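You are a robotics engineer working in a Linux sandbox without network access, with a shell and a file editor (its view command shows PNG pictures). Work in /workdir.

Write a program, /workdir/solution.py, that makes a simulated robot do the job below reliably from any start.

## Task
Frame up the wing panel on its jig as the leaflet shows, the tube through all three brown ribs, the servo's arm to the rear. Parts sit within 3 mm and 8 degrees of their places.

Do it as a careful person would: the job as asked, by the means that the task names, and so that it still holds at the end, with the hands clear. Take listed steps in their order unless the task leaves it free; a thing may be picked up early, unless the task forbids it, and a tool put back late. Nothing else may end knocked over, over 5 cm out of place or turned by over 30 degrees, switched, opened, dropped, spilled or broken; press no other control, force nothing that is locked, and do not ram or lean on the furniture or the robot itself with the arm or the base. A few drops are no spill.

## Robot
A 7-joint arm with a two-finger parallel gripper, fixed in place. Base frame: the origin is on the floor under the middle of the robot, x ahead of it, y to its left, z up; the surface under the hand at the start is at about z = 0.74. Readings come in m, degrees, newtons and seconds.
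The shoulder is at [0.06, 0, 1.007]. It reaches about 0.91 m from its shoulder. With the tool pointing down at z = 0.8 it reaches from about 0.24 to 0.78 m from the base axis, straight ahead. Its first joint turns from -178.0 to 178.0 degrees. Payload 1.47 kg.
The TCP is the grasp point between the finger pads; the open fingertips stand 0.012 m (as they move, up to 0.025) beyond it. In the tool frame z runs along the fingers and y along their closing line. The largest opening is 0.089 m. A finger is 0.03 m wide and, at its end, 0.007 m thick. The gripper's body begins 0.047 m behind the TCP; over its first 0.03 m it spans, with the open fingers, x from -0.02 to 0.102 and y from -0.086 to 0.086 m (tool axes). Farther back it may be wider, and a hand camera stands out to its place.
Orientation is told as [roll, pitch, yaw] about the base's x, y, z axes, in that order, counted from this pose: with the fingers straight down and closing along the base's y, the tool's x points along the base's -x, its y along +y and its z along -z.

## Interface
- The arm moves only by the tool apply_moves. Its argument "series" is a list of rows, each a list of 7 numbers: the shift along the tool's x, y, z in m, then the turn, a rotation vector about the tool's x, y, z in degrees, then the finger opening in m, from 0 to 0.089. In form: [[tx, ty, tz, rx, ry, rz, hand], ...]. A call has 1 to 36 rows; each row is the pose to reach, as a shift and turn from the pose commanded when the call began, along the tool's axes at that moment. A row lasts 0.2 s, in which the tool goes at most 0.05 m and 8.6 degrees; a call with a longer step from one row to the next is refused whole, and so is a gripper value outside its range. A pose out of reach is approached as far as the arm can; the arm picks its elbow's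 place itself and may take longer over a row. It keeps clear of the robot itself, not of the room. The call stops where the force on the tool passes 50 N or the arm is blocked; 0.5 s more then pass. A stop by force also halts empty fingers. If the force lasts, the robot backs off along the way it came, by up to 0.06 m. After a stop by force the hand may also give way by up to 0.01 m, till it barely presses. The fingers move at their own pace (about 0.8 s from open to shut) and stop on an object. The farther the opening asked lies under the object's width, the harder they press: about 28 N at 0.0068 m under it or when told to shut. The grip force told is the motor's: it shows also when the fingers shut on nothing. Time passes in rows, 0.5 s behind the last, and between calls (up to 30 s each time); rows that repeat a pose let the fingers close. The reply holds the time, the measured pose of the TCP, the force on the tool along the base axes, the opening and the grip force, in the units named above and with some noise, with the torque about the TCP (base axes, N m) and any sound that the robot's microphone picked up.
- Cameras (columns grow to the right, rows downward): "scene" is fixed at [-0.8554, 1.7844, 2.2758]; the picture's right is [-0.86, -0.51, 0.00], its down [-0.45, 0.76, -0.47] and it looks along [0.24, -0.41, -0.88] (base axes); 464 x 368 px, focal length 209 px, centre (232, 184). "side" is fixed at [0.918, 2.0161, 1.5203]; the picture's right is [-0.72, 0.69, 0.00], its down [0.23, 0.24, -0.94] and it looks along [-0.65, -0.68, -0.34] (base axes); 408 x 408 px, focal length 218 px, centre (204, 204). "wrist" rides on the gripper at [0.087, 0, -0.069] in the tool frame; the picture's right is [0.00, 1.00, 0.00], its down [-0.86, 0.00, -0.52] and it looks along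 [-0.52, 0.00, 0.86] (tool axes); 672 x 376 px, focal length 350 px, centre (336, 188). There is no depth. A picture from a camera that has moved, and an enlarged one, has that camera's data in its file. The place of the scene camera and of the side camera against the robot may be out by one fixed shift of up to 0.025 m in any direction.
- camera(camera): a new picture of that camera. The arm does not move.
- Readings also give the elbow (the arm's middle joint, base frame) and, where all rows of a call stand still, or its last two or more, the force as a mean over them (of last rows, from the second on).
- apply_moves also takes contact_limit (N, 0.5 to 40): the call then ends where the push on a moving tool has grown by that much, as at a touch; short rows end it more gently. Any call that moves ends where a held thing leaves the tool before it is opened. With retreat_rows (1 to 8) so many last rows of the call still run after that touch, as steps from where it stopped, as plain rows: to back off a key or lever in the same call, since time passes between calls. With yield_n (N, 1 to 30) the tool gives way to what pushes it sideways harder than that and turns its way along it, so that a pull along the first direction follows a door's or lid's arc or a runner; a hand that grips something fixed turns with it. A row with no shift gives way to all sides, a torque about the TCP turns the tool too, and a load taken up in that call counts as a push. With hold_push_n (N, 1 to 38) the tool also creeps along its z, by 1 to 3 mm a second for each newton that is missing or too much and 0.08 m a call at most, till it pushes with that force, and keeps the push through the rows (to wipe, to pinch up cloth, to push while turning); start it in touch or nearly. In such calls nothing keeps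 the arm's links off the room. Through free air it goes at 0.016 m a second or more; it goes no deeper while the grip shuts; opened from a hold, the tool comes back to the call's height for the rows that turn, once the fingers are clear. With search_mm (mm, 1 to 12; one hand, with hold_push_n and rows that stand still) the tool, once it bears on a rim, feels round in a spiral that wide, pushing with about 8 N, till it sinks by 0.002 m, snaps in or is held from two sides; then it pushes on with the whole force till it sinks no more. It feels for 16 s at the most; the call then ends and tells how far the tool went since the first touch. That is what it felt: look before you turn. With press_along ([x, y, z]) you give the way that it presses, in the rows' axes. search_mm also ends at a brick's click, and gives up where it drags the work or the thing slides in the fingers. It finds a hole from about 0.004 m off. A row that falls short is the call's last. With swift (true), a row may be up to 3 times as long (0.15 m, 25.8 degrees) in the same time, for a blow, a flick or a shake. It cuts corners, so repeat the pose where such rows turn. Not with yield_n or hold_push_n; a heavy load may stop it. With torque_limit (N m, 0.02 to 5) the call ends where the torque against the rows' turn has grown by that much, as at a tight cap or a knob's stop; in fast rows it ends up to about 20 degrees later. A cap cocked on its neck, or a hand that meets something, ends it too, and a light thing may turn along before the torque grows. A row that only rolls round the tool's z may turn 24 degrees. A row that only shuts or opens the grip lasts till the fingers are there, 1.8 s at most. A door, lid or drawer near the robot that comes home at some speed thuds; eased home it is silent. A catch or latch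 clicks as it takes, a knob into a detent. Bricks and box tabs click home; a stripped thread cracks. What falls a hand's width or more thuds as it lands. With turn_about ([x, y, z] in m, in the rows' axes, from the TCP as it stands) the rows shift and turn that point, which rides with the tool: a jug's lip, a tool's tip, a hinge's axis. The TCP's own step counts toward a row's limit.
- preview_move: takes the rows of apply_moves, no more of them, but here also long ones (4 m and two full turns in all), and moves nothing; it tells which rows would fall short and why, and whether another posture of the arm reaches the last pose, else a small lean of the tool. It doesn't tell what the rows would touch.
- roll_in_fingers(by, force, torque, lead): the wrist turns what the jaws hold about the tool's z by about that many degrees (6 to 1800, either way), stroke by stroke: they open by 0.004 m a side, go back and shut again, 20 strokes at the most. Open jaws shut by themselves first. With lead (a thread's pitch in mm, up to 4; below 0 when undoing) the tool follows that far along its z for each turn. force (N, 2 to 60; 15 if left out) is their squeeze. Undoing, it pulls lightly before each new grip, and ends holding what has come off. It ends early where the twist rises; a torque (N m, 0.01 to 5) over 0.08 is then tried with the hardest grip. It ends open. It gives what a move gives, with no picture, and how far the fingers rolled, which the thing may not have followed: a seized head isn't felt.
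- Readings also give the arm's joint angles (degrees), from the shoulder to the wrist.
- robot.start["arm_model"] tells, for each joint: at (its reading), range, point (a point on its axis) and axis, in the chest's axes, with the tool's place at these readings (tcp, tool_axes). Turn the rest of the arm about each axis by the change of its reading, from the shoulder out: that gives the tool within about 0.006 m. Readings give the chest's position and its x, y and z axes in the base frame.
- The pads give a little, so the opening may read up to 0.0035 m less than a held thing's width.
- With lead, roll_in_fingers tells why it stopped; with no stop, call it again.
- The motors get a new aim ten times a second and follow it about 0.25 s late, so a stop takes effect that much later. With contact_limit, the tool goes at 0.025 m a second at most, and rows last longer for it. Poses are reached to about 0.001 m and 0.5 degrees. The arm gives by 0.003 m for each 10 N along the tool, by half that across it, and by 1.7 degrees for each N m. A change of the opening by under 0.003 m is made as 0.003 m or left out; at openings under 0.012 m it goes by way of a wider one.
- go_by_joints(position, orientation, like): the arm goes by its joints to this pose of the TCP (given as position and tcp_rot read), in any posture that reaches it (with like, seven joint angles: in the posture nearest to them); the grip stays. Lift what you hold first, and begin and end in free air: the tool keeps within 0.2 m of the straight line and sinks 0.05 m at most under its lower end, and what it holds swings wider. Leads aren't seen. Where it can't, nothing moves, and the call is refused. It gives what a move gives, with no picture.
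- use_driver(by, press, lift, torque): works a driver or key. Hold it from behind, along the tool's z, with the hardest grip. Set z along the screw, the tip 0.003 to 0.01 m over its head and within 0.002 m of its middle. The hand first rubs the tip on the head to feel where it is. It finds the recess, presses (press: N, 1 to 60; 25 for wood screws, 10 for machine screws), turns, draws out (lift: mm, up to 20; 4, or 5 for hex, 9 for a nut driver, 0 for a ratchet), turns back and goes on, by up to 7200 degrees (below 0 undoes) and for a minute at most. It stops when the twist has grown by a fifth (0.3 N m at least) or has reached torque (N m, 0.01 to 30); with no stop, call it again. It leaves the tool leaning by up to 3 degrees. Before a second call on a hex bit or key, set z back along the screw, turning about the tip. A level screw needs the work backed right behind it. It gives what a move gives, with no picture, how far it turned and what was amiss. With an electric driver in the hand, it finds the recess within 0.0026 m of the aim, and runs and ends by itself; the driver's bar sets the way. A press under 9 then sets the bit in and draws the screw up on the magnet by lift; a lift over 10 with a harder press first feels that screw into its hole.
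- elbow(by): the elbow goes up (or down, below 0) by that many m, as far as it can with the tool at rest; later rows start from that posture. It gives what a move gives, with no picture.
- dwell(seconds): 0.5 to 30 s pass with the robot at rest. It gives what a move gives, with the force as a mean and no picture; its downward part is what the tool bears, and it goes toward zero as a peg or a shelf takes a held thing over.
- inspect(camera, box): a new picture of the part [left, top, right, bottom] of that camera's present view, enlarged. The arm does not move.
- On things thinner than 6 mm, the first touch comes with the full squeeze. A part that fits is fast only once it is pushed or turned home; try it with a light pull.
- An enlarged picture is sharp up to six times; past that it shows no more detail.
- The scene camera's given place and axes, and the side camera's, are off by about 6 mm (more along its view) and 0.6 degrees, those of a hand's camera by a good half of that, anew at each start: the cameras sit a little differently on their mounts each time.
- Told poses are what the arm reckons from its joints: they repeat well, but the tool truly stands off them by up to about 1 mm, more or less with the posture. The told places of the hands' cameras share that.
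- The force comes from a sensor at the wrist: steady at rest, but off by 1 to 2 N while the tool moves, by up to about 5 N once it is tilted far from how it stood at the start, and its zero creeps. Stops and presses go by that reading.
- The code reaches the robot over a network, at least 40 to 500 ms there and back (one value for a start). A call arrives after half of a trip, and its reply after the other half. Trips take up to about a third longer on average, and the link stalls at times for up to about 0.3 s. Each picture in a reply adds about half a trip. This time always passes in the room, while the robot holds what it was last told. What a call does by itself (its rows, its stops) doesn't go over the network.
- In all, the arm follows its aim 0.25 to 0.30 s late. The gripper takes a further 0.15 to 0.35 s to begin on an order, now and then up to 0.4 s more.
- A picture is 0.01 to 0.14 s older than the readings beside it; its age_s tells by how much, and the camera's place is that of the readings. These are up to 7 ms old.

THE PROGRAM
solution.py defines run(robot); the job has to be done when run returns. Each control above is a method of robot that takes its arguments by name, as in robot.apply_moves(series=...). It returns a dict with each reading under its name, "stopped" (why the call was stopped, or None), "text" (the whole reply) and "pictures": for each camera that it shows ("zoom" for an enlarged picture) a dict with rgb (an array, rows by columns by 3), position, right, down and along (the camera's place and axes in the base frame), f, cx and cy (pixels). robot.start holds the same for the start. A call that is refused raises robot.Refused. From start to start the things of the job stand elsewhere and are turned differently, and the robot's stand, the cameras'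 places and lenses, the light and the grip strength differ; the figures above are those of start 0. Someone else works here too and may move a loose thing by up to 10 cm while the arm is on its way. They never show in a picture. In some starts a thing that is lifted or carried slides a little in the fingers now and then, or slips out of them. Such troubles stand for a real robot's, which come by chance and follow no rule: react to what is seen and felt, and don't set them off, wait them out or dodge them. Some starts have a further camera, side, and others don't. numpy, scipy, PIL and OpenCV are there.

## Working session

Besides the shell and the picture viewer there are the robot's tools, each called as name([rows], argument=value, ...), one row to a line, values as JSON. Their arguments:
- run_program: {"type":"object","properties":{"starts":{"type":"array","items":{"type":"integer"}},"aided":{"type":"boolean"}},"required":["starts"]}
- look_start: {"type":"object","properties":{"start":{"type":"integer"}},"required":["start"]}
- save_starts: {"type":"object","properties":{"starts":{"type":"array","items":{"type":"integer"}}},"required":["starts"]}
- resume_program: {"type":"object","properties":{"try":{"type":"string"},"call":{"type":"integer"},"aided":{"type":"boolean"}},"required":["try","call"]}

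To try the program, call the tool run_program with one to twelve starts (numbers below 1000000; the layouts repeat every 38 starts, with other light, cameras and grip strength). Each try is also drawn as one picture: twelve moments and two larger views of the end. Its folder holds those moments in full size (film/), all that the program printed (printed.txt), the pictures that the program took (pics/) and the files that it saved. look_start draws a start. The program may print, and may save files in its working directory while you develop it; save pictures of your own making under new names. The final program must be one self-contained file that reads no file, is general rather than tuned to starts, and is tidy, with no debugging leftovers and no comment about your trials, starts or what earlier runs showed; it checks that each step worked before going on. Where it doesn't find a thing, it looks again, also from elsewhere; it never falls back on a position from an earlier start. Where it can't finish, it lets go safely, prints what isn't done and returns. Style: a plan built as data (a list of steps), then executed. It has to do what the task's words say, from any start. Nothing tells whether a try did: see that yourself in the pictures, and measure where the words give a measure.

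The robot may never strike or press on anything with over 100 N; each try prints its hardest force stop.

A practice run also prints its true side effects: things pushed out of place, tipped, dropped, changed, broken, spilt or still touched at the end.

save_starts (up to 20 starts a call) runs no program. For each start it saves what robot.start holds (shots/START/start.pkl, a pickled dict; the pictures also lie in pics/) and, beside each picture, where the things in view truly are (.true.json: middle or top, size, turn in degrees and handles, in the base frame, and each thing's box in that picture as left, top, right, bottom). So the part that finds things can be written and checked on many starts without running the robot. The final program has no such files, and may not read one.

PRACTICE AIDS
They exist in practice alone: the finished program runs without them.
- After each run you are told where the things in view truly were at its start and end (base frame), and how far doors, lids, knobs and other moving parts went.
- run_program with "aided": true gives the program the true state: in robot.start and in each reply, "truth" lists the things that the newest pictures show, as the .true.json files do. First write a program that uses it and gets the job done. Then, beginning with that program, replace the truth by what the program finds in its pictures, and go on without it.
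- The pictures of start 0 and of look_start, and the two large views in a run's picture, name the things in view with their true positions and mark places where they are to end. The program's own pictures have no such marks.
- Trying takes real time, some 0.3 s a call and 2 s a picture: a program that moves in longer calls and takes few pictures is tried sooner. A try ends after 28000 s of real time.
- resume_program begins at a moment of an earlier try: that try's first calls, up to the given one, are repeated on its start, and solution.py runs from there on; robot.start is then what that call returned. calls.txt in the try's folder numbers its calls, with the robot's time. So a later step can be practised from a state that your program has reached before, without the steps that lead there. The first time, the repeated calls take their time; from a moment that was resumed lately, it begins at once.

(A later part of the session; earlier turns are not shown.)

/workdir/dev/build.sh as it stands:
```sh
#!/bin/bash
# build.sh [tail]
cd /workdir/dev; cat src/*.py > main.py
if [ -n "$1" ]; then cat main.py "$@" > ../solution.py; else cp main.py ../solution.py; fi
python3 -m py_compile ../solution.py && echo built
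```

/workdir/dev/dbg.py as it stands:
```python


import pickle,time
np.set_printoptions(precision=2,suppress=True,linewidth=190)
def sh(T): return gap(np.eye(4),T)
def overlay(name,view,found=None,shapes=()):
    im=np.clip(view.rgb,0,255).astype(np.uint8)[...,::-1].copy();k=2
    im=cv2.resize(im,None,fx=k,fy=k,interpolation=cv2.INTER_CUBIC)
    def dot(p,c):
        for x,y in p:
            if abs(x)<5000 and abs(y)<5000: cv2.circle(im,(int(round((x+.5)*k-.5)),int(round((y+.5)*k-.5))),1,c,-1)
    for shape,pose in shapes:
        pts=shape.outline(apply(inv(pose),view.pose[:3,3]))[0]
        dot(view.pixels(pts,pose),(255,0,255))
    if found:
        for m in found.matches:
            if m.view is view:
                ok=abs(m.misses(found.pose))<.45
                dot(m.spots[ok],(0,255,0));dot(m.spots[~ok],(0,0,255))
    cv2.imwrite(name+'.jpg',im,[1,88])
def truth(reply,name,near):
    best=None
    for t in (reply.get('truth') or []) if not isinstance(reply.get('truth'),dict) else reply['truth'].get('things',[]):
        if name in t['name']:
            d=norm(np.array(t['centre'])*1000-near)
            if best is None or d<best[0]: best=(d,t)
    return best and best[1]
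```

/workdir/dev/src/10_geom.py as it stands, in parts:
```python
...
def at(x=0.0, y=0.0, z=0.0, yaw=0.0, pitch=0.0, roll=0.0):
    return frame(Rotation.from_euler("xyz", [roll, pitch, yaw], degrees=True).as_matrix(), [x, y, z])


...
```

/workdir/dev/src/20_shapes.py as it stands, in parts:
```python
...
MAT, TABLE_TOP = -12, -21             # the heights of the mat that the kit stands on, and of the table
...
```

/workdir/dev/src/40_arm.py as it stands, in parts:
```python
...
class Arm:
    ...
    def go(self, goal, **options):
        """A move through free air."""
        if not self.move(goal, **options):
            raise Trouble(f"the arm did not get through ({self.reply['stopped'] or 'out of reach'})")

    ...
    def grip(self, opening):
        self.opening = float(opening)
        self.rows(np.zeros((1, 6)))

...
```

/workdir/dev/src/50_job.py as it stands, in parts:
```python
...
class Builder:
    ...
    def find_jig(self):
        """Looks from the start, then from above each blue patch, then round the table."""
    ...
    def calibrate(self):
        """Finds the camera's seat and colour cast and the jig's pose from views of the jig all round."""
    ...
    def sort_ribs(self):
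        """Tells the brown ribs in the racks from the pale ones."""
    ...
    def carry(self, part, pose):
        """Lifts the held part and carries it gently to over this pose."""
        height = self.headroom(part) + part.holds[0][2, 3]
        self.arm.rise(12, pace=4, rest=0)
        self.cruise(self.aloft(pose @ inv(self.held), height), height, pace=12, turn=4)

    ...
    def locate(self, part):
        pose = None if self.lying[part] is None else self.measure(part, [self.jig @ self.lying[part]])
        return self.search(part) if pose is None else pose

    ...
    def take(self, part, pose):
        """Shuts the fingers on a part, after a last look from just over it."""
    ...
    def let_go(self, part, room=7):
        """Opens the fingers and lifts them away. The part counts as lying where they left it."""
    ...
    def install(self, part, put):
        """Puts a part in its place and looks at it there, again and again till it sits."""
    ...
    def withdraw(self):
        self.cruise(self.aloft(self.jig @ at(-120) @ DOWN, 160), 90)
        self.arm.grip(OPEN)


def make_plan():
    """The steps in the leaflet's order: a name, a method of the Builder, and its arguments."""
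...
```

```bash
cd /workdir/dev; cat src/30_vision.py
```

```text
# ---------------------------------------------------------------- pictures

JIG_BLUE = np.array([88, 123, 168])
PAINTS = {  # per paint: a measure that is higher on it than round it, the least step at its edge, its least value
    "wood": (lambda r, g, b: (r - b + 0.3 * (r - 90).clip(0)) / (r + b + 10), 0.12, 0.07),
    "yellow": (lambda r, g, b: np.clip((r - b) / (r + b + 10), 0.2, 1), 0.12, 0.5),
    "orange": (lambda r, g, b: (r - g) / (r + g + 10), 0.1, 0.18),
    "black": (lambda r, g, b: -np.log(np.sqrt((r - g) ** 2 + (g - b) ** 2) + 15), 0.25, -3.4),
    "white": (lambda r, g, b: np.log((2 * np.minimum(r, b) - np.maximum(r, b)).clip(0) + 30), 0.25, 4.8),
    "blue": (lambda r, g, b: (b - np.maximum(r, g)) / (b + np.maximum(r, g) + 10), 0.07, 0.05),
    "line": (lambda r, g, b: np.log(r + g + b + 30), 0.03, None),
    "shade": (lambda r, g, b: np.log(r + g + b + 30), 0.08, None),
}


class View:
    """A picture of the hand camera, with the place of the camera and of what hides things from it."""

    def __init__(self, picture, balance, mounting):
        self.rgb = cv2.GaussianBlur(picture["rgb"].astype(np.float32), (0, 0), 0.6) * np.float32(balance)
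        self.f, self.centre = picture["f"], np.array([picture["cx"], picture["cy"]]) - 0.5
        axes = Rotation.from_matrix(np.transpose([picture[k] for k in ("right", "down", "along")]))
        self.told = frame(axes.as_matrix(), np.array(picture["position"]) * 1000)
        self.pose = self.told @ mounting
        self.screens = []  # (solid, pose) of the fingers

    def channel(self, paint):
        return PAINTS[paint][0](*cv2.split(self.rgb))

    def shows(self, paint):
        return self.channel(paint) > PAINTS[paint][2]

    def covered(self, solids):
        """The mask of the pixels on or next to these (solid, pose)."""
        mask = np.zeros(self.rgb.shape[:2], np.uint8)
        for solid, pose in solids:
            for piece in solid.hull.pieces:
                cv2.fillConvexPoly(mask, cv2.convexHull(np.int32(self.pixels(piece, pose).round().clip(-9999, 9999))), 1)
        return cv2.dilate(mask, np.ones((5, 5))) > 0

    def pixels(self, points, pose=np.eye(4)):
        """Where points given in the frame pose show; those behind the camera fall far outside."""
        seen = apply(inv(self.pose) @ pose, points)
        return seen[..., :2] / np.maximum(seen[..., 2:], 1e-3) * self.f + self.centre

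    def inside(self, pixels, margin=0):
        return ((pixels > margin) & (pixels < np.array(self.rgb.shape[1::-1]) - 1 - margin)).all(-1)

    def ground(self, pixels, height):
        """The points at that height which show at these pixels."""
        rays = np.c_[(pixels - self.centre) / self.f, np.ones(len(pixels))] @ self.pose[:3, :3].T
        return self.pose[:3, 3] + rays * ((height - self.pose[2, 3]) / np.minimum(rays[:, 2], -1e-3))[:, None]

    def hit(self, solid, pose, points, swell=0.0):
        back = inv(pose)
        return solid.hit(apply(back, self.pose[:3, 3]), apply(back, points), swell)

    def clear(self, points, screens, swell=0.8):
        """Which points are in the picture and hidden neither by the fingers nor by these screens."""
        free = self.inside(self.pixels(points), 3)
        for solid, pose in [*self.screens, *screens]:
            free[free] = self.hit(solid, pose, points[free], swell) > 1
        return free

    def trace(self, paint, pose, points, along, out, reach):
        """Looks across each point's edge, reach to either side, for the paint's border or a thin line."""
        spots = self.pixels(points, pose)
        tangent = unit(self.pixels(points + 0.1 * along, pose) - spots)
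        normal = tangent[:, ::-1] * (-1, 1)
        if out is not None:
            normal *= np.sign(((self.pixels(points + 0.1 * out, pose) - spots) * normal).sum(1))[:, None]
        scale = self.f / apply(inv(self.pose) @ pose, points)[:, 2]
        span = max(reach * np.median(scale), 1.5)
        steps = np.arange(-np.ceil(span) - 4, np.ceil(span) + 4.1, 0.5)
        grid = np.float32(spots[:, None] + normal[:, None] * steps[:, None])
        colours = np.mean([cv2.remap(self.rgb, grid + np.float32(k * tangent[:, None]), None, cv2.INTER_CUBIC,
                                     borderMode=cv2.BORDER_REPLICATE) for k in (-1, 0, 1)], 0).clip(0)
        profile = PAINTS[paint][0](*np.moveaxis(colours, 2, 0))
        before, middle, after = profile[:, :-12], profile[:, 6:-6], profile[:, 12:]
        if out is None:
            answer, strength = middle - (before + after) / 2, middle - np.maximum(before, after)
            merit = answer
        else:
            answer, strength = norm(colours[:, 4:-8] - colours[:, 8:-4], axis=2), before - after
            strength = abs(strength) if paint == "shade" else strength
            merit = np.sqrt(answer) * strength
        steps = steps[7:-7]
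        left, peak, right = answer[:, :-2], answer[:, 1:-1], answer[:, 2:]
        good = (peak >= left) & (peak > right) & (strength[:, 1:-1] > PAINTS[paint][1])
        best = np.arange(len(points)), np.argmax(good * merit[:, 1:-1] * np.exp(-(steps / span) ** 2), 1)
        bend = np.minimum(left[best] - 2 * peak[best] + right[best], -1e-9)
        shift = steps[best[1]] + np.clip(0.25 * (left[best] - right[best]) / bend, -0.5, 0.5)
        found = good[best]
        return Match(self, points[found], (spots + normal * shift[:, None])[found], normal[found], scale[found],
                     len(points))


@dataclass
class Match:
    """Points of a model and the edges found for them in one view."""
    view: View
    points: np.ndarray
    spots: np.ndarray
    normals: np.ndarray
    scales: np.ndarray
    sought: int

    def misses(self, pose):
        return ((self.view.pixels(self.points, pose) - self.spots) * self.normals).sum(1) / self.scales


def solve(misses, spread, start, width):
    """The step that makes the misses small, outliers aside, where it is expected within spread of zero."""
    step, stiffness = start.copy(), np.diag(1 / np.square(spread))
    for _ in range(5):
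        miss = misses(step)
        slopes = np.transpose([(misses(step + 0.01 * nudge) - miss) / 0.01 for nudge in np.eye(len(step))])
        weighted = slopes.T / (1 + (miss / width) ** 2) / 0.3 ** 2
        step -= np.linalg.solve(weighted @ slopes + stiffness, weighted @ miss + stiffness @ step)
    return step


@dataclass
class Fit:
    """A fitted pose, the share of the model's visible points that lie on an edge there, and their number."""
    pose: np.ndarray
    share: float
    count: int
    matches: list

    @property
    def worth(self):
        return self.count * self.share ** 2


def fit(match, guess, spread, reaches, pivot=np.eye(4)):
    """Moves a model from guess onto the edges that match(pose, reach) finds; spread is in pivot's axes."""
    def posed(step):
        return guess @ pivot @ twist(step) @ inv(pivot)

    step = np.zeros(6)
    for reach in reaches:
        matches = match(posed(step), reach)
        if sum(len(m.points) for m in matches) < 8:
            return Fit(guess, 0.0, 0, [])
        step = solve(lambda s: np.concatenate([m.misses(posed(s)) for m in matches]), spread, step, reach / 2.5)
    count = sum(np.sum(abs(m.misses(posed(step))) < 0.45) for m in matches)
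    return Fit(posed(step), count / sum(m.sought for m in matches), int(count), matches)


def fit_shape(views, shape, guess, spread, reaches, others, pivot=np.eye(4)):
    """Fits a part by its edges. others are the (solid, pose) of all that may hide it or blend with it."""
    def trace(view, pose, reach, coat, paint, points, along, out):
        beside = apply(pose, points + 0.5 * out)
        free = view.clear(beside, []) & view.clear(apply(pose, points - 0.5 * out), [])
        for other, place in [*others, *[(other, pose) for other in shape.coats if other is not coat]]:
            depth = view.hit(other.hull, place, beside[free], 0.3)
            free[free] = np.isinf(depth) if other.paint == paint else depth > 0.985
        return [view.trace(paint, pose, points[free], along[free], out[free], reach)] if free.any() else []

    def match(pose, reach):
        matches = []
        for view, coat in product(views, shape.coats):
            eye = apply(inv(pose), view.pose[:3, 3])
            matches += trace(view, pose, reach, coat, coat.paint, *coat.outline(eye))
            if coat.paint == "yellow":
                matches += trace(view, pose, reach, coat, "shade", *coat.creases(eye))
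        return matches

    return fit(match, guess, spread, reaches, pivot)


def slack(shape, shift, roll):
    """The spread of a part's pose whose ends may be off by shift."""
    turn = np.degrees(2 * shift / shape.size[0])
    return np.array([shift, shift, shift, roll, turn, turn])


def fit_jig(views, guess, others=(), rough=0):
    """Fits the jig by its printed lines and the borders of its blue. It may be rough mm off."""
    screens = [(shape.hull, place) for shape, place in others if shape not in FIXTURES]

    def matcher(paint, points, along, out=None):
        def match(pose, reach):
            seen = [view.clear(apply(pose, points), [*screens, (JIG_FITTINGS, pose)]) for view in views]
            return [view.trace(paint, pose, points[free], along[free], None if out is None else out[free], reach)
                    for view, free in zip(views, seen) if free.any()]
        return match

    borders, lines = matcher("blue", *JIG_BORDERS), matcher("line", *JIG_LINES)
    if rough:
        guess = fit(borders, guess, (rough, rough, rough, 0.3, 0.3, 2), (rough, rough / 2, 2, 1.5)).pose
        return fit(lines, guess, (3, 3, 3, 1, 1, 1), (1.5, 1, 0.7, 0.7))
    return fit(lambda *place: lines(*place) + borders(*place), guess, (1, 1, 0.7, 0.05, 0.05, 0.2), (3, 1.5, 1, 0.7))


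def blobs(mask):
    """The pixels of each connected patch of a mask, the largest first."""
    count, labels, stats, _ = cv2.connectedComponentsWithStats(np.uint8(mask))
    for label in sorted(range(1, count), key=lambda k: -stats[k, cv2.CC_STAT_AREA]):
        yield np.argwhere(labels == label)[:, ::-1]


def rectangle(points):
    """The middle, length, width and heading of the smallest rectangle round some points."""
    middle, (a, b), angle = cv2.minAreaRect(np.float32(points[:, :2]))
    return np.array(middle), max(a, b), min(a, b), angle + 90 * (b > a)


def spot_jig(view, height):
    """The rough pose of the jig if the largest blue patch is all of it, and that patch's middle."""
    blue = view.shows("blue")
    patch = next(blobs(cv2.morphologyEx(np.uint8(blue), cv2.MORPH_CLOSE, np.ones((7, 7)))), ())
    if len(patch) < 1500:
        return None, None
    middle, length, width, angle = rectangle(view.ground(patch, height))
    if abs(length - 380) > 30 or abs(width - 200) > 20:
        return None, middle
    poses = [at(*middle, height, angle + turn) for turn in (90, -90)]
    bays = [np.clip(view.pixels([0, -60, 0], pose).astype(int), 0, np.array(blue.shape[::-1]) - 1) for pose in poses]
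    return poses[np.argmax([view.channel("wood")[row, column] for column, row in bays])], middle


def clues(view, paint, jig, others):
    """The pixels of a paint that nothing known accounts for, and for each pixel how well a part would fit there."""
    x, y, _ = apply(inv(jig), view.ground(np.argwhere(view.rgb[..., 0] > -1)[:, ::-1], jig[2, 3] + MAT)).T
    off_mat = np.maximum(abs(x + 22) - 178, abs(y) - 400).reshape(view.rgb.shape[:2])
    blind = (off_mat > (-2 if paint == "wood" else 50)) | view.covered(
        [*view.screens, *[(other, place) for other, place in others if other.paint == paint]])
    mask = cv2.morphologyEx(np.uint8(view.shows(paint) & ~blind), cv2.MORPH_OPEN, np.ones((3, 3)))
    nearness = 1 / (1 + cv2.distanceTransform(1 - mask, cv2.DIST_L2, 3) / 3)
    blind |= view.covered([(other, place) for other, place in others if other not in FIXTURES])
    return mask, np.pad(np.maximum(nearness, 0.3 * blind)[1:-1, 1:-1], 1, constant_values=0.3)


def lengthwise(views, shape, pose, jig, others):
    """The least shift along itself by which a long part covers as much of its paint and as little else as it can."""
    half, xs = int(shape.size[0] / 2), np.arange(-400, 401)
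    ridge = np.outer(xs, (1, 0, 0)) + (0, 0, shape.size[2] - 1)
    votes = np.zeros(len(xs))
    for view in views:
        _, nearness = clues(view, shape.paint, jig, others)
        columns, rows = np.int32(view.pixels(ridge, pose).round().clip(0, np.array(nearness.shape[::-1]) - 1)).T
        votes += np.select([nearness[rows, columns] > 0.55, abs(nearness[rows, columns] - 0.3) > 1e-4], [1, -1])
    scores, shifts = np.convolve(np.sign(votes), np.ones(2 * half + 1), "valid"), xs[half:-half]
    return shifts[np.argmax(scores - 0.1 * abs(shifts))]


def hunt(views, shape, jig, others):
    """Rough poses for a part that may lie anyhow in these views: random throws that climb onto its paint."""
    dice = np.random.default_rng(0)
    coats = [(*coat.skin(90 if coat is shape else 20, dice), [clues(view, coat.paint, jig, others) for view in views])
             for coat in shape.coats[:2]]
    patches = [(view, patch) for view, (mask, _) in zip(views, coats[0][2]) for patch in blobs(mask) if len(patch) > 40]

    def merit(turns, middles):
        total = 0
        for points, normals, maps in coats:
            places = (points - shape.middle) @ turns.transpose(0, 2, 1) + middles[:, None]
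            for view, (_, nearness) in zip(views, maps):
                columns, rows = np.int32(view.pixels(places).round().clip(0, np.array(nearness.shape[::-1]) - 1)).T
                facing = np.einsum("ki,nji,nj->kn", normals, turns, view.pose[:3, 3] - middles).clip(1)
                total += (nearness[rows, columns] * facing).sum(0) / facing.sum(0)
            total -= 0.3 * (jig[2, 3] + TABLE_TOP - 2 - places[..., 2].min(1)).clip(0)
        return total

    def throw(roll):
        view, patch = patches[dice.integers(len(patches))]
        a, b = view.ground(dice.choice(patch, 2), jig[2, 3] + dice.uniform(TABLE_TOP, 30))
        pose = at(*a, np.degrees(np.arctan2(*(b - a)[1::-1])), 0, roll)
        return pose[:3, :3], apply(pose, shape.middle - dice.choice(coats[0][0]))

    poses = []
    for roll in (0, 90, -90) if patches else ():
        turns, middles = map(np.array, zip(*[throw(roll) for _ in range(2000)]))
        merits = merit(turns, middles)
        for count in (150, 40, 12):
            keep = np.argsort(-merits)[:count]
            turns, middles, merits = turns[keep], middles[keep], merits[keep]
            for _ in range(40):
                steps = dice.normal(size=(count, 6)) * slack(shape, 4, 12) * (shape.size[0] / 30, 1, 1, 1, 1, 1)
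                steps *= 10 ** dice.uniform(-1, 0, (count, 1))
                tried = (turns @ Rotation.from_rotvec(steps[:, 3:], degrees=True).as_matrix(),
                         middles + np.einsum("nij,nj->ni", turns, steps[:, :3]))
                gained = merit(*tried)
                better = gained > merits
                turns[better], middles[better], merits[better] = tried[0][better], tried[1][better], gained[better]
        poses += [frame(turns[k], middles[k]) @ at(yaw=flip) @ at(*-shape.middle)
                  for k in np.argsort(-merits)[:6:2] for flip in (0, 180)]
    return poses
```

```bash
cd /workdir/dev; cat > t8.py <<'EOF'
def test(robot):
    plan=make_plan()
    b=Builder(robot,[a[0] for _,_,a in plan if a])
    b.find_jig();b.calibrate();b.sort_ribs()
    rng=np.random.default_rng(int(abs(robot.start['position'][0])*1e5))
    def topple(p,spot,side):
        b.take(p,b.locate(p))
        b.carry(p,b.jig@spot)
        b.arm.go(b.jig@at(z=25)@spot@at(roll=side*40)@inv(b.held),pace=5,turn=4)
        b.arm.go(b.jig@at(z=9)@spot@at(roll=side*40)@inv(b.held),pace=3)
        b.arm.grip(50);b.let_go(p)
        print('toppled',p.name,side,sh(spot))
    steps=[a for _,_,a in plan if a]
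    for k,(p,put) in enumerate(steps[:4]):
        side=rng.choice([-1,1])
        if k==0: topple(p,at(rng.uniform(-10,10),rng.uniform(-30,30),10,-90+rng.uniform(-40,40)),side)
        if k==1 and rng.random()<.5: topple(p,at(-175,-150,MAT,-90+rng.uniform(-4,4)),side)
        if k==2: topple(p,at(-150,-110,MAT,rng.uniform(50,130)*rng.choice([-1,1])),side) if rng.random()<.5 else topple(p,at(-4,rng.uniform(-20,100),16,rng.uniform(-20,20)),side)
        try: b.install(p,put)
        except Trouble as t: print('FAILED',p.name,t)
    b.withdraw()
EOF
./build.sh dbg.py t8.py trace.py
```

```text
built
```

run_program(starts=[0,1,4,5,6,10])

```text
start 0: the program ran to its end; ended at 1534 s after 1226 calls; force stops 1, the hardest at 50 N; side effects: none; picture: runs/027_start0/film.png
truly, at the start (base frame, m): tall slotted spar middle [0.5, -0.316, 0.757], turned 0.0 degrees; root rib middle [0.411, 0.248, 0.761], turned -90.0 degrees; root rib middle [0.576, 0.211, 0.761], turned -90.0 degrees; root rib middle [0.411, 0.137, 0.761], turned -90.0 degrees; wing rib middle [0.411, 0.285, 0.761], turned -90.0 degrees; wing rib middle [0.411, 0.211, 0.761], turned -90.0 degrees; wing rib middle [0.411, 0.174, 0.761], turned -90.0 degrees; wing rib middle [0.576, 0.285, 0.761], turned -90.0 degrees; wing rib middle [0.576, 0.248, 0.761], turned -90.0 degrees; wing rib middle [0.576, 0.174, 0.761], turned -90.0 degrees; carbon joiner tube middle [0.37, 0.02, 0.761], turned -90.0 degrees; carbon top spar middle [0.5, -0.384, 0.762], turned 0.0 degrees; leading edge strip middle [0.5, -0.418, 0.766], turned 0.0 degrees; trailing edge strip middle [0.5, -0.464, 0.763], turned 0.0 degrees; sunscreen middle [0.365, 0.535, 0.781], turned -100.0 degrees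; wing jig middle [0.52, -0.09, 0.759], turned -90.0 degrees
truly, at the end (base frame, m): tall slotted spar middle [0.537, -0.071, 0.762], turned -103.0 degrees; root rib middle [0.576, 0.211, 0.761], turned -90.0 degrees; root rib middle [0.411, 0.137, 0.761], turned -90.0 degrees; wing rib middle [0.411, 0.285, 0.761], turned -90.0 degrees; wing rib middle [0.514, -0.209, 0.781], turned -89.0 degrees; wing rib middle [0.576, 0.285, 0.761], turned -90.0 degrees; wing rib middle [0.369, -0.196, 0.75], turned -134.0 degrees; carbon joiner tube middle [0.37, 0.02, 0.761], turned -90.0 degrees; servo mount middle [0.339, -0.128, 0.759], turned -104.0 degrees; wing servo middle [0.384, -0.258, 0.764], turned 69.0 degrees; carbon top spar middle [0.5, -0.384, 0.762], turned 0.0 degrees; leading edge strip middle [0.5, -0.416, 0.766], turned 1.0 degrees; trailing edge strip middle [0.5, -0.464, 0.763], turned 0.0 degrees; green kit board middle [0.5, -0.09, 0.751], turned -90.0 degrees; wing jig middle [0.52, -0.091, 0.759], turned -90.0 degrees; wing panel leaflet middle [0.811, -0.043, 0.873], turned -88.0 degrees
toppled tall spar -1 [   2.54   18.99   10.     -0.     -0.   -110.27]
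tall spar: the fingers met something on the way down
tall spar: the fingers met something on the way down
tall spar: it is not between the fingers
tall spar: the fingers met something on the way down
tall spar: the fingers met something on the way down
tall spar: it is not between the fingers
FAILED tall spar it does not sit in its place
toppled low spar -1 [-175.   -150.    -12.      0.      0.    -88.19]
toppled pale rib at -160 mm 1 [-150.   -110.    -12.      0.      0.    126.49]
pale rib at -160 mm: the fingers did not get hold of it
pale rib at -160 mm: it is not between the fingers
pale rib at -160 mm: it is not between the fingers
pale rib at -160 mm: it is not between the fingers
pale rib at -160 mm: it is not between the fingers
pale rib at -160 mm: it is not between the fingers
FAILED pale rib at -160 mm it does not sit in its place
pale rib at -120 mm: it does not go into its place
pale rib at -120 mm: it does not go into its place
pale rib at -120 mm: it does not go into its place
FAILED pale rib at -120 mm it does not sit in its place

start 1: the program ran to its end; ended at 72 s after 55 calls; force stops 0; side effects: wg main is still touched; picture: runs/027_start1/film.png
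truly, at the start (base frame, m): tall slotted spar middle [0.6, -0.366, 0.757], turned 0.0 degrees; low slotted spar middle [0.6, -0.4, 0.755], turned 0.0 degrees; root rib middle [0.511, 0.198, 0.761], turned -90.0 degrees; root rib middle [0.676, 0.161, 0.761], turned -90.0 degrees; root rib middle [0.511, 0.087, 0.761], turned -90.0 degrees; wing rib middle [0.511, 0.235, 0.761], turned -90.0 degrees; wing rib middle [0.511, 0.161, 0.761], turned -90.0 degrees; wing rib middle [0.511, 0.124, 0.761], turned -90.0 degrees; wing rib middle [0.676, 0.235, 0.761], turned -90.0 degrees; wing rib middle [0.676, 0.198, 0.761], turned -90.0 degrees; wing rib middle [0.676, 0.124, 0.761], turned -90.0 degrees; carbon joiner tube middle [0.47, -0.03, 0.761], turned -90.0 degrees; servo mount middle [0.465, -0.179, 0.759], turned 0.0 degrees; wing servo middle [0.42, -0.191, 0.764], turned 170.0 degrees; carbon top spar middle [0.6, -0.434, 0.762], turned 0.0 degrees; leading edge strip middle [0.6, -0.468, 0.766], turned 0.0 degrees
truly, at the end (base frame, m): tall slotted spar middle [0.621, -0.152, 0.801], turned -105.0 degrees; root rib middle [0.511, 0.198, 0.761], turned -90.0 degrees; root rib middle [0.676, 0.161, 0.761], turned -90.0 degrees; root rib middle [0.511, 0.087, 0.761], turned -90.0 degrees; wing rib middle [0.511, 0.235, 0.761], turned -90.0 degrees; wing rib middle [0.511, 0.161, 0.761], turned -90.0 degrees; wing rib middle [0.511, 0.124, 0.761], turned -90.0 degrees; wing rib middle [0.676, 0.235, 0.761], turned -90.0 degrees; wing rib middle [0.676, 0.198, 0.761], turned -90.0 degrees; wing rib middle [0.676, 0.124, 0.761], turned -90.0 degrees; carbon joiner tube middle [0.47, -0.03, 0.761], turned -90.0 degrees; servo mount middle [0.465, -0.179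, 0.759], turned 0.0 degrees; carbon top spar middle [0.6, -0.434, 0.762], turned 0.0 degrees; leading edge strip middle [0.6, -0.468, 0.766], turned 0.0 degrees; trailing edge strip middle [0.6, -0.514, 0.763], turned 0.0 degrees; wing jig middle [0.62, -0.14, 0.759], turned -90.0 degrees
Traceback (most recent call last):
  File "solution.py", line 1403, in run
    try: (globals().get('test') or run0)(robot)
         ~~~~~~~~~~~~~~~~~~~~~~~~~~~~~~~^^^^^^^
  File "solution.py", line 1321, in test
    if k==0: topple(p,at(rng.uniform(-10,10),rng.uniform(-30,30),10,-90+rng.uniform(-40,40)),side)
             ~~~~~~^^^^^^^^^^^^^^^^^^^^^^^^^^^^^^^^^^^^^^^^^^^^^^^^^^^^^^^^^^^^^^^^^^^^^^^^^^^^^^^
  File "solution.py", line 1315, in topple
    b.arm.go(b.jig@at(z=9)@spot@at(roll=side*40)@inv(b.held),pace=3)
    ~~~~~~~~^^^^^^^^^^^^^^^^^^^^^^^^^^^^^^^^^^^^^^^^^^^^^^^^^^^^^^^^
  File "solution.py", line 625, in go
    raise Trouble(f"the arm did not get through ({self.reply['stopped'] or 'out of reach'})")
<run_path>.Trouble: the arm did not get through (out of reach)

start 4: the program ran to its end; ended at 81 s after 55 calls; force stops 0; side effects: wg main is still touched; picture: runs/027_start4/film.png
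truly, at the start (base frame, m): tall slotted spar middle [0.6, -0.316, 0.757], turned 0.0 degrees; low slotted spar middle [0.6, -0.35, 0.755], turned 0.0 degrees; root rib middle [0.676, 0.211, 0.761], turned -90.0 degrees; root rib middle [0.511, 0.137, 0.761], turned -90.0 degrees; wing rib middle [0.511, 0.285, 0.761], turned -90.0 degrees; wing rib middle [0.511, 0.174, 0.761], turned -90.0 degrees; wing rib middle [0.676, 0.285, 0.761], turned -90.0 degrees; wing rib middle [0.676, 0.248, 0.761], turned -90.0 degrees; wing rib middle [0.676, 0.174, 0.761], turned -90.0 degrees; carbon joiner tube middle [0.47, 0.02, 0.761], turned -90.0 degrees; servo mount middle [0.454, -0.162, 0.759], turned -138.0 degrees; wing servo middle [0.456, -0.281, 0.764], turned -3.0 degrees; carbon top spar middle [0.6, -0.384, 0.762], turned 0.0 degrees; leading edge strip middle [0.6, -0.418, 0.766], turned 0.0 degrees; trailing edge strip middle [0.6, -0.464, 0.763], turned 0.0 degrees; wing jig middle [0.62, -0.09, 0.759], turned -90.0 degrees
truly, at the end (base frame, m): tall slotted spar middle [0.615, -0.065, 0.799], turned -77.0 degrees; wing rib middle [0.511, 0.285, 0.761], turned -90.0 degrees; wing rib middle [0.676, 0.285, 0.761], turned -90.0 degrees; carbon joiner tube middle [0.47, 0.02, 0.761], turned -90.0 degrees; servo mount middle [0.454, -0.162, 0.759], turned -138.0 degrees; carbon top spar middle [0.6, -0.384, 0.762], turned 0.0 degrees; leading edge strip middle [0.6, -0.418, 0.766], turned 0.0 degrees; trailing edge strip middle [0.6, -0.464, 0.763], turned 0.0 degrees; wing jig middle [0.62, -0.09, 0.759], turned -90.0 degrees; green kit board middle [0.6, -0.09, 0.751], turned -90.0 degrees; wing panel leaflet middle [0.944, -0.028, 0.873], turned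 -87.0 degrees; motor arm middle [0.733, 0.164, 0.434], turned -90.0 degrees
Traceback (most recent call last):
  File "solution.py", line 1403, in run
    try: (globals().get('test') or run0)(robot)
         ~~~~~~~~~~~~~~~~~~~~~~~~~~~~~~~^^^^^^^
  File "solution.py", line 1321, in test
    if k==0: topple(p,at(rng.uniform(-10,10),rng.uniform(-30,30),10,-90+rng.uniform(-40,40)),side)
             ~~~~~~^^^^^^^^^^^^^^^^^^^^^^^^^^^^^^^^^^^^^^^^^^^^^^^^^^^^^^^^^^^^^^^^^^^^^^^^^^^^^^^
  File "solution.py", line 1315, in topple
    b.arm.go(b.jig@at(z=9)@spot@at(roll=side*40)@inv(b.held),pace=3)
    ~~~~~~~~^^^^^^^^^^^^^^^^^^^^^^^^^^^^^^^^^^^^^^^^^^^^^^^^^^^^^^^^
  File "solution.py", line 625, in go
    raise Trouble(f"the arm did not get through ({self.reply['stopped'] or 'out of reach'})")
<run_path>.Trouble: the arm did not get through (out of reach)

start 5: the program ran to its end; ended at 79 s after 55 calls; force stops 0; side effects: wg main is still touched; picture: runs/027_start5/film.png
truly, at the start (base frame, m): tall slotted spar middle [0.6, -0.316, 0.757], turned 0.0 degrees; low slotted spar middle [0.6, -0.35, 0.755], turned 0.0 degrees; root rib middle [0.511, 0.248, 0.761], turned -90.0 degrees; root rib middle [0.676, 0.211, 0.761], turned -90.0 degrees; root rib middle [0.511, 0.137, 0.761], turned -90.0 degrees; wing rib middle [0.511, 0.285, 0.761], turned -90.0 degrees; wing rib middle [0.511, 0.211, 0.761], turned -90.0 degrees; wing rib middle [0.511, 0.174, 0.761], turned -90.0 degrees; wing rib middle [0.676, 0.285, 0.761], turned -90.0 degrees; wing rib middle [0.676, 0.248, 0.761], turned -90.0 degrees; wing rib middle [0.676, 0.174, 0.761], turned -90.0 degrees; carbon joiner tube middle [0.47, 0.02, 0.761], turned -90.0 degrees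; servo mount middle [0.422, -0.116, 0.759], turned -63.0 degrees; wing servo middle [0.425, 0.088, 0.764], turned 120.0 degrees; carbon top spar middle [0.6, -0.384, 0.762], turned 0.0 degrees; leading edge strip middle [0.6, -0.418, 0.766], turned 0.0 degrees
truly, at the end (base frame, m): tall slotted spar middle [0.625, -0.108, 0.798], turned -68.0 degrees; low slotted spar middle [0.6, -0.35, 0.755], turned 0.0 degrees; wing rib middle [0.511, 0.285, 0.761], turned -90.0 degrees; wing rib middle [0.676, 0.285, 0.761], turned -90.0 degrees; carbon joiner tube middle [0.47, 0.02, 0.761], turned -90.0 degrees; servo mount middle [0.422, -0.116, 0.759], turned -63.0 degrees; carbon top spar middle [0.6, -0.384, 0.762], turned 0.0 degrees; leading edge strip middle [0.6, -0.418, 0.766], turned 0.0 degrees; trailing edge strip middle [0.6, -0.464, 0.763], turned 0.0 degrees; wing jig middle [0.62, -0.09, 0.759], turned -90.0 degrees; green kit board middle [0.6, -0.09, 0.751], turned -90.0 degrees; teal mailer front wall middle [0.727, -0.09, 0.596], turned to 0.0 degrees (shut 90.0, open 0.0); wing panel leaflet middle [0.946, -0.129, 0.873], turned -89.0 degrees; spares tray middle [0.82, 0.245, 0.601], turned -90.0 degrees
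truly, parts that move: teal mailer front wall turns from 90 (shut) to 0 (open) degrees: 0 at the start, 0 to 0 on the way, 0 at the end
Traceback (most recent call last):
  File "solution.py", line 1403, in run
    try: (globals().get('test') or run0)(robot)
         ~~~~~~~~~~~~~~~~~~~~~~~~~~~~~~~^^^^^^^
  File "solution.py", line 1321, in test
    if k==0: topple(p,at(rng.uniform(-10,10),rng.uniform(-30,30),10,-90+rng.uniform(-40,40)),side)
             ~~~~~~^^^^^^^^^^^^^^^^^^^^^^^^^^^^^^^^^^^^^^^^^^^^^^^^^^^^^^^^^^^^^^^^^^^^^^^^^^^^^^^
  File "solution.py", line 1315, in topple
    b.arm.go(b.jig@at(z=9)@spot@at(roll=side*40)@inv(b.held),pace=3)
    ~~~~~~~~^^^^^^^^^^^^^^^^^^^^^^^^^^^^^^^^^^^^^^^^^^^^^^^^^^^^^^^^
  File "solution.py", line 625, in go
    raise Trouble(f"the arm did not get through ({self.reply['stopped'] or 'out of reach'})")
<run_path>.Trouble: the arm did not get through (out of reach)

start 6: the program ran to its end; ended at 103 s after 58 calls; force stops 0; side effects: none; picture: runs/027_start6/film.png
truly, at the start (base frame, m): tall slotted spar middle [0.55, -0.366, 0.757], turned 0.0 degrees; low slotted spar middle [0.55, -0.4, 0.755], turned 0.0 degrees; root rib middle [0.461, 0.198, 0.761], turned -90.0 degrees; root rib middle [0.626, 0.161, 0.761], turned -90.0 degrees; root rib middle [0.461, 0.087, 0.761], turned -90.0 degrees; wing rib middle [0.461, 0.235, 0.761], turned -90.0 degrees; wing rib middle [0.461, 0.161, 0.761], turned -90.0 degrees; wing rib middle [0.461, 0.124, 0.761], turned -90.0 degrees; wing rib middle [0.626, 0.235, 0.761], turned -90.0 degrees; wing rib middle [0.626, 0.198, 0.761], turned -90.0 degrees; wing rib middle [0.626, 0.124, 0.761], turned -90.0 degrees; carbon joiner tube middle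 [0.42, -0.03, 0.761], turned -90.0 degrees; servo mount middle [0.381, -0.22, 0.759], turned -170.0 degrees; wing servo middle [0.415, -0.314, 0.764], turned -111.0 degrees; carbon top spar middle [0.55, -0.434, 0.762], turned 0.0 degrees; leading edge strip middle [0.55, -0.468, 0.766], turned 0.0 degrees
truly, at the end (base frame, m): tall slotted spar middle [0.57, -0.114, 0.767], turned -105.0 degrees; low slotted spar middle [0.55, -0.4, 0.755], turned 0.0 degrees; root rib middle [0.461, 0.198, 0.761], turned -90.0 degrees; root rib middle [0.626, 0.161, 0.761], turned -90.0 degrees; root rib middle [0.461, 0.087, 0.761], turned -90.0 degrees; wing rib middle [0.461, 0.235, 0.761], turned -90.0 degrees; wing rib middle [0.461, 0.161, 0.761], turned -90.0 degrees; wing rib middle [0.461, 0.124, 0.761], turned -90.0 degrees; wing rib middle [0.626, 0.235, 0.761], turned -90.0 degrees; wing rib middle [0.626, 0.198, 0.761], turned -90.0 degrees; wing rib middle [0.626, 0.124, 0.761], turned -90.0 degrees; carbon joiner tube middle [0.42, -0.03, 0.761], turned -90.0 degrees; servo mount middle [0.381, -0.221, 0.759], turned -170.0 degrees; wing servo middle [0.415, -0.314, 0.764], turned -111.0 degrees; carbon top spar middle [0.55, -0.434, 0.762], turned 0.0 degrees; leading edge strip middle [0.55, -0.468, 0.766], turned 0.0 degrees
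Traceback (most recent call last):
  File "solution.py", line 1403, in run
    try: (globals().get('test') or run0)(robot)
         ~~~~~~~~~~~~~~~~~~~~~~~~~~~~~~~^^^^^^^
  File "solution.py", line 1321, in test
    if k==0: topple(p,at(rng.uniform(-10,10),rng.uniform(-30,30),10,-90+rng.uniform(-40,40)),side)
             ~~~~~~^^^^^^^^^^^^^^^^^^^^^^^^^^^^^^^^^^^^^^^^^^^^^^^^^^^^^^^^^^^^^^^^^^^^^^^^^^^^^^^
  File "solution.py", line 1316, in topple
    b.arm.grip(50);b.let_go(p)
                   ~~~~~~~~^^^
  File "solution.py", line 1141, in let_go
    arm.go(arm.pose @ at(z=-25), pace=6, rest=0)
    ~~~~~~^^^^^^^^^^^^^^^^^^^^^^^^^^^^^^^^^^^^^^
  File "solution.py", line 625, in go
    raise Trouble(f"the arm did not get through ({self.reply['stopped'] or 'out of reach'})")
<run_path>.Trouble: the arm did not get through (out of reach)

start 10: the program ran to its end; ended at 939 s after 785 calls; force stops 0; side effects: wg rib8 is still touched; wg servo is still touched; picture: runs/027_start10/film.png
truly, at the start (base frame, m): tall slotted spar middle [0.55, -0.166, 0.757], turned 0.0 degrees; low slotted spar middle [0.55, -0.2, 0.755], turned 0.0 degrees; root rib middle [0.461, 0.398, 0.761], turned -90.0 degrees; root rib middle [0.626, 0.361, 0.761], turned -90.0 degrees; root rib middle [0.461, 0.287, 0.761], turned -90.0 degrees; wing rib middle [0.461, 0.435, 0.761], turned -90.0 degrees; wing rib middle [0.461, 0.361, 0.761], turned -90.0 degrees; wing rib middle [0.461, 0.324, 0.761], turned -90.0 degrees; wing rib middle [0.626, 0.435, 0.761], turned -90.0 degrees; wing rib middle [0.626, 0.398, 0.761], turned -90.0 degrees; wing rib middle [0.626, 0.324, 0.761], turned -90.0 degrees; carbon joiner tube middle [0.42, 0.17, 0.761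], turned -90.0 degrees; servo mount middle [0.415, 0.021, 0.759], turned 0.0 degrees; wing servo middle [0.418, -0.07, 0.764], turned -90.0 degrees; carbon top spar middle [0.55, -0.234, 0.762], turned 0.0 degrees; leading edge strip middle [0.55, -0.268, 0.766], turned 0.0 degrees
truly, at the end (base frame, m): tall slotted spar middle [0.58, 0.052, 0.762], turned -74.0 degrees; low slotted spar middle [0.584, -0.06, 0.768], turned -52.0 degrees; root rib middle [0.461, 0.398, 0.761], turned -90.0 degrees; root rib middle [0.626, 0.361, 0.761], turned -90.0 degrees; root rib middle [0.461, 0.287, 0.761], turned -90.0 degrees; wing rib middle [0.461, 0.435, 0.761], turned -90.0 degrees; wing rib middle [0.461, 0.361, 0.761], turned -90.0 degrees; wing rib middle [0.461, 0.324, 0.761], turned -90.0 degrees; wing rib middle [0.626, 0.435, 0.761], turned -90.0 degrees; wing rib middle [0.626, 0.398, 0.761], turned -90.0 degrees; wing rib middle [0.416, -0.048, 0.782], turned -24.0 degrees; carbon joiner tube middle [0.42, 0.17, 0.761], turned -90.0 degrees; servo mount middle [0.415, 0.021, 0.759], turned 0.0 degrees; wing servo middle [0.42, -0.07, 0.764], turned -90.0 degrees; carbon top spar middle [0.55, -0.234, 0.762], turned 0.0 degrees; leading edge strip middle [0.55, -0.268, 0.766], turned 0.0 degrees
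toppled tall spar 1 [  6.94 -10.56  10.     0.     0.   -72.37]
tall spar: it is not between the fingers
tall spar: the fingers met something on the way down
tall spar: the fingers met something on the way down
tall spar: the fingers met something on the way down
tall spar: the fingers met something on the way down
tall spar: the fingers met something on the way down
FAILED tall spar it does not sit in its place
low spar: it does not go into its place
low spar: it is not between the fingers
low spar: the fingers met something on the way down
FAILED low spar it does not sit in its place
Traceback (most recent call last):
  File "solution.py", line 1403, in run
    try: (globals().get('test') or run0)(robot)
         ~~~~~~~~~~~~~~~~~~~~~~~~~~~~~~~^^^^^^^
  File "solution.py", line 1323, in test
    if k==2: topple(p,at(-150,-110,MAT,rng.uniform(50,130)*rng.choice([-1,1])),side) if rng.random()<.5 else topple(p,at(-4,rng.uniform(-20,100),16,rng.uniform(-20,20)),side)
             ~~~~~~^^^^^^^^^^^^^^^^^^^^^^^^^^^^^^^^^^^^^^^^^^^^^^^^^^^^^^^^^^^^^^^^^
  File "solution.py", line 1315, in topple
    b.arm.go(b.jig@at(z=9)@spot@at(roll=side*40)@inv(b.held),pace=3)
    ~~~~~~~~^^^^^^^^^^^^^^^^^^^^^^^^^^^^^^^^^^^^^^^^^^^^^^^^^^^^^^^^
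  File "solution.py", line 625, in go
    raise Trouble(f"the arm did not get through ({self.reply['stopped'] or 'out of reach'})")
<run_path>.Trouble: the arm did not get through (out of reach)
```

```bash
cd /workdir; sed -n 1,110p runs/027_start0/log.txt | cut -c1-170
```

```text
JIG [518.7  -90.55 761.59  -0.     0.11  -0.01] [ 0.89  2.3  -5.33  0.03 -0.    0.07] [0.92 1.   1.1 ]
BROWN [array([-109.,  227.]), array([ 56., 301.]), array([-109.,  338.])]
   fit[measure] n16 0.97 704 [ 0.19  0.17  0.09 -0.01  0.04  0.02] 
   AT tall spar t 49 err 226.9 [ -19.96 -226.04  -11.61   -0.11    0.03   -0.01] 
   GRASP [-20.   0.   3.] yaw 0 (0, 14)
   fit[take] n17 0.99 480 [ 0.   -0.26  0.02 -0.1   0.01  0.03] 
    tips c [ -39.73 -225.69   -3.05] F [-0.2  -0.3   0.1   0.06 -0.02  0.01] w 14.1 
    tips c [ -39.85 -226.16   -9.95] F [-0.2  -0.1   0.    0.02 -0.02  0.  ] w 14.1 
toppled tall spar -1 [   2.54   18.99   10.     -0.     -0.   -110.27]
   fit[measure] n21 0.45 170 [ -0.12  -6.65   9.92 -12.07  -2.16  -0.08] 
   fit[search] 0.73 980 [  -1.36   33.91  -12.99   -1.43    0.09 -109.06]
   fit[search] 0.92 1659 [   0.48   -6.53    1.64   90.02    0.06 -109.06]
   fit[search] 0.90 1417 [  -1.68   35.79    1.29  -78.92    0.09 -109.05]
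   fit[search] 0.94 1653 [  -0.57   -9.14    4.35  101.1     0.09 -109.06]
   fit[search] 0.96 1681 [   7.76   14.97    4.38  101.07    0.09 -109.06]
   fit[search] 0.96 1681 [   7.76   14.98    4.39  101.14    0.09 -109.06]
   fit[search] 0.92 1639 [   7.81   14.96    2.61   94.82    0.08 -109.06]
   fit[measure] n29 0.91 511 [0.43 0.52 0.01 1.48 0.02 0.12] 
   AT tall spar t 108 err 40.3 [   7.65   14.42    5.21  102.54   -0.   -109.06] 
   GRASP [-20.   -3.5   8. ] yaw 0 (0, np.float64(27.0))
   fit[take] n30 0.93 291 [ 0.   -0.08 -0.23  0.    0.03  0.01] 
    tips c [ 6.83 36.37  6.01] F [ 0.    0.2  -0.2  -0.03  0.   -0.01] w 27.2 
    tips c [ 7.13 36.17  3.51] F [-0.2   0.1   0.2  -0.03 -0.01  0.  ] w 27.2 stopped in row 4: the force on the tool changed by as much a
tall spar: the fingers met something on the way down
   fit[measure] n34 0.94 350 [-0.19 -1.46  0.32 -2.93  0.11  0.06] 
   AT tall spar t 124 err 40.4 [   7.7    14.5     4.2    99.59   -0.03 -108.98] 
   fit[measure] n42 0.86 325 [-0.08  1.14 -0.13  3.24 -0.06  0.07] 
   fit[measure] n42 0.85 306 [-0.35  0.46 -0.29  0.89  0.08 -0.03] 
   GRASP [20.  -3.5  8. ] yaw 0 (0, np.float64(21.0))
   fit[take] n43 0.86 257 [-0.   -0.03 -0.04  0.   -0.02  0.01] 
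    tips c [-6.7  -1.33  5.36] F [ 0.    0.1  -0.3  -0.02 -0.02 -0.01] w 21.1 
    tips c [-6.12 -2.48  3.05] F [-0.1  -0.2   0.4   0.    0.01 -0.01] w 21.1 stopped in row 4: the force on the tool changed by as much a
tall spar: the fingers met something on the way down
   fit[measure] n47 0.88 368 [ 0.16 -0.43  0.21 -0.25  0.03 -0.06] 
   AT tall spar t 160 err 40.3 [   7.6    14.44    5.08  102.63   -0.01 -109.01] 
   fit[measure] n55 0.87 362 [-0.07  0.32 -0.16  0.69  0.02  0.02] 
   fit[measure] n55 0.86 342 [-0.38  0.59 -0.35 -2.06  0.01  0.06] 
   GRASP [-20.   -1.4   8. ] yaw 0 (0, np.float64(27.0))
   fit[take] n56 0.80 255 [ 0.   -0.03  0.02  0.   -0.09  0.04] 
    tips c [ 5.84 36.72  7.26] F [-0.1  -0.1   0.1   0.01 -0.01  0.01] w 27.2 
    tips c [ 7.3  36.28  4.2 ] F [-0.9   0.2   3.7  -0.02  0.1   0.  ] w 27.2 
    tips   [ 7.08 36.46  2.77] F [-0.73  0.17  1.91 -0.02 -0.03 -0.01] w 0.0 
tall spar: it is not between the fingers
   fit[measure] n60 0.16 65 [-0.45 -1.96 -2.24 -2.82  0.18 -0.  ] 
   fit[search] 0.95 1121 [  12.25   31.52  -11.4    17.29    0.1  -106.34]
   fit[search] 0.91 1469 [  10.89   -8.38    2.32   90.15    0.05 -106.34]
   fit[search] 0.66 270 [  10.59   -6.68   -1.75   79.44   -0.47 -106.25]
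   fit[search] 0.89 1437 [   8.61  -14.33   -0.82   70.66    0.03 -106.34]
   fit[search] 0.93 1534 [  16.5    12.15   -0.42   72.81    0.05 -106.34]
   fit[search] 0.95 1520 [  17.08   13.26    5.16  101.69    0.07 -106.34]
   fit[search] 0.95 1510 [  17.05   13.16    5.15  101.66    0.07 -106.34]
   fit[measure] n68 0.87 333 [ 1.28 -0.21  0.06 -0.71  0.1   0.29] 
   AT tall spar t 221 err 47.3 [  16.39   12.1     5.    101.07   -0.1  -106.29] 
   fit[measure] n76 0.87 336 [-0.23  0.61 -0.04  1.16 -0.02  0.08] 
   fit[measure] n76 0.87 342 [-0.36  0.71 -0.46  1.39  0.12  0.08] 
   GRASP [-60.    3.5   8. ] yaw 0 (0, np.float64(21.0))
   fit[take] n77 0.80 223 [-0.    0.04  0.07 -0.   -0.01 -0.03] 
    tips c [25.45 72.5   5.19] F [ 0.   -0.2   0.    0.03  0.    0.  ] w 20.8 
    tips c [27.37 71.5   3.  ] F [ 0.   -0.2   0.2   0.02  0.02  0.01] w 20.8 stopped in row 5: the force on the tool changed by as much a
tall spar: the fingers met something on the way down
   fit[measure] n81 0.84 330 [ 0.05  0.59  0.13 -1.01 -0.07  0.1 ] 
   AT tall spar t 258 err 47.4 [   1.19   16.99    0.99  -78.55    0.02 -106.29] 
   fit[measure] n89 0.84 328 [-0.89  0.04 -0.12  0.1   0.08  0.05] 
   fit[measure] n89 0.87 339 [-0.72  0.57 -0.3  -0.99 -0.02  0.05] 
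   GRASP [60.  -3.5  8. ] yaw 0 (0, np.float64(27.0))
   fit[take] n90 0.96 266 [ 0.   -0.05 -0.12  0.    0.03 -0.03] 
    tips c [ -7.73 -42.71   4.89] F [-0.3  -0.1  -0.2   0.02 -0.04  0.01] w 26.9 
    tips c [ -7.23 -43.69   2.86] F [-0.1  -0.3   0.5   0.03  0.02  0.  ] w 26.9 stopped in row 4: the force on the tool changed by as much a
tall spar: the fingers met something on the way down
   fit[measure] n94 0.84 299 [ 0.1   0.14 -0.2   2.89 -0.04 -0.1 ] 
   AT tall spar t 295 err 47.2 [  16.28   12.02    5.22  103.34    0.13 -106.28] 
   fit[measure] n102 0.85 304 [ 0.09  0.23 -0.12  0.1  -0.03 -0.01] 
   fit[measure] n102 0.84 296 [-0.17  0.52 -0.37 -1.91  0.05  0.06] 
   GRASP [20.  -1.4  8. ] yaw 0 (0, np.float64(27.0))
   fit[take] n103 0.82 223 [ 0.   -0.03 -0.04  0.    0.04 -0.01] 
    tips c [ 3.48 -5.08  7.43] F [ 0.    0.   -0.2   0.   -0.01  0.01] w 26.9 
    tips c [ 3.28 -5.28  3.86] F [-1.1   1.1   4.    0.04  0.08  0.  ] w 27.2 
    tips   [ 3.16 -5.21  2.74] F [-0.69  0.51  2.3   0.01  0.    0.  ] w 0.0 
tall spar: it is not between the fingers
   fit[measure] n107 0.51 197 [ -0.44  -4.83  -5.26 -16.64   1.83  -0.16] 
   fit[search] 0.96 1167 [  14.54  -11.3    -5.7    51.37    0.07 -104.26]
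   fit[search] 0.88 1464 [  16.37  -14.74    2.26   92.1     0.11 -104.26]
   fit[search] 0.90 1509 [  22.37   11.04   -1.27   69.67    0.08 -104.26]
   fit[search] 0.89 1503 [  22.4    11.11   -1.25   69.74    0.08 -104.26]
   fit[search] 0.97 1596 [  22.85   11.13    4.88  101.69    0.08 -104.26]
   fit[measure] n115 0.87 336 [0.46 0.02 0.02 1.05 0.1  0.13] 
   AT tall spar t 357 err 52.4 [  22.23   10.64    5.16  102.82    0.06 -104.2 ] 
FAILED tall spar it does not sit in its place
   fit[measure] n119 0.95 470 [ 0.26  0.17  0.61  0.18 -0.22  0.04] 
   AT low spar t 367 err 265.8 [ -20.19 -260.01  -10.74   -0.01   -0.19    0.  ] 
   GRASP [-20.   0.   3.] yaw 0 (0, 14)
   fit[take] n120 0.99 564 [ 0.01 -0.18  0.02  0.    0.01 -0.02] 
    tips c [ -39.27 -259.91   -3.35] F [-0.1  -0.1   0.    0.03 -0.01 -0.01] w 14.7 
    tips c [ -39.46 -260.16   -9.75] F [-0.1  -0.3  -0.2   0.06 -0.03  0.  ] w 14.7 
toppled low spar -1 [-175.   -150.    -12.      0.      0.    -88.19]
   fit[measure] n124 0.81 551 [  1.99  -1.77   1.77 -33.79  -1.63  -0.95] 
   AT low spar t 401 err 254.6 [-175.19 -153.4     6.13  -74.58   -2.38  -87.27] 
   GRASP [-20.    3.5   6. ] yaw 0 (0, np.float64(23.0))
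   fit[take] n125 0.71 233 [-0.    0.01 -0.03 -0.   -0.02  0.01] 
    tips c [-170.98 -132.58    9.73] F [ 0.    0.2  -0.2  -0.03 -0.02 -0.01] w 22.7 
    tips c [-169.57 -132.98    2.44] F [-0.1   0.2  -0.3  -0.04 -0.03 -0.01] w 22.7 
    part c [ -20.47 -232.44    2.73] F [ 0.23 -0.12  0.01  0.03  0.05  0.01] w 12.5 
    part   [ -19.56 -232.04    0.73] F [ 0.03 -0.17 -0.04  0.05  0.02  0.01] w 12.5 
    part   [ -19.46 -232.04   -1.47] F [ 0.04  0.02 -0.08  0.02  0.02  0.01] w 12.5 
    part   [ -19.58 -231.34   -2.3 ] F [ 0.05 -0.4   2.18  0.01 -0.1   0.  ] w 12.5 
    part   [ -19.58 -231.44   -2.3 ] F [ 0.18  0.48  4.24  0.05 -0.07 -0.01] w 12.5 
    part   [ -19.42 -231.54   -2.64] F [-1.65  0.1   6.31  0.07 -0.03  0.02] w 12.5 
    part   [ -21.12 -231.04   -2.54] F [ 0.36 -0.11  1.43  0.03 -0.05  0.02] w 12.5 
   SINK -2.2
    tips c [ -40.49 -225.15  -11.65] F [-0.18  0.02  0.22 -0.01  0.02  0.  ] w 14.7 stopped in row 5: the force on the tool changed by as much a
```

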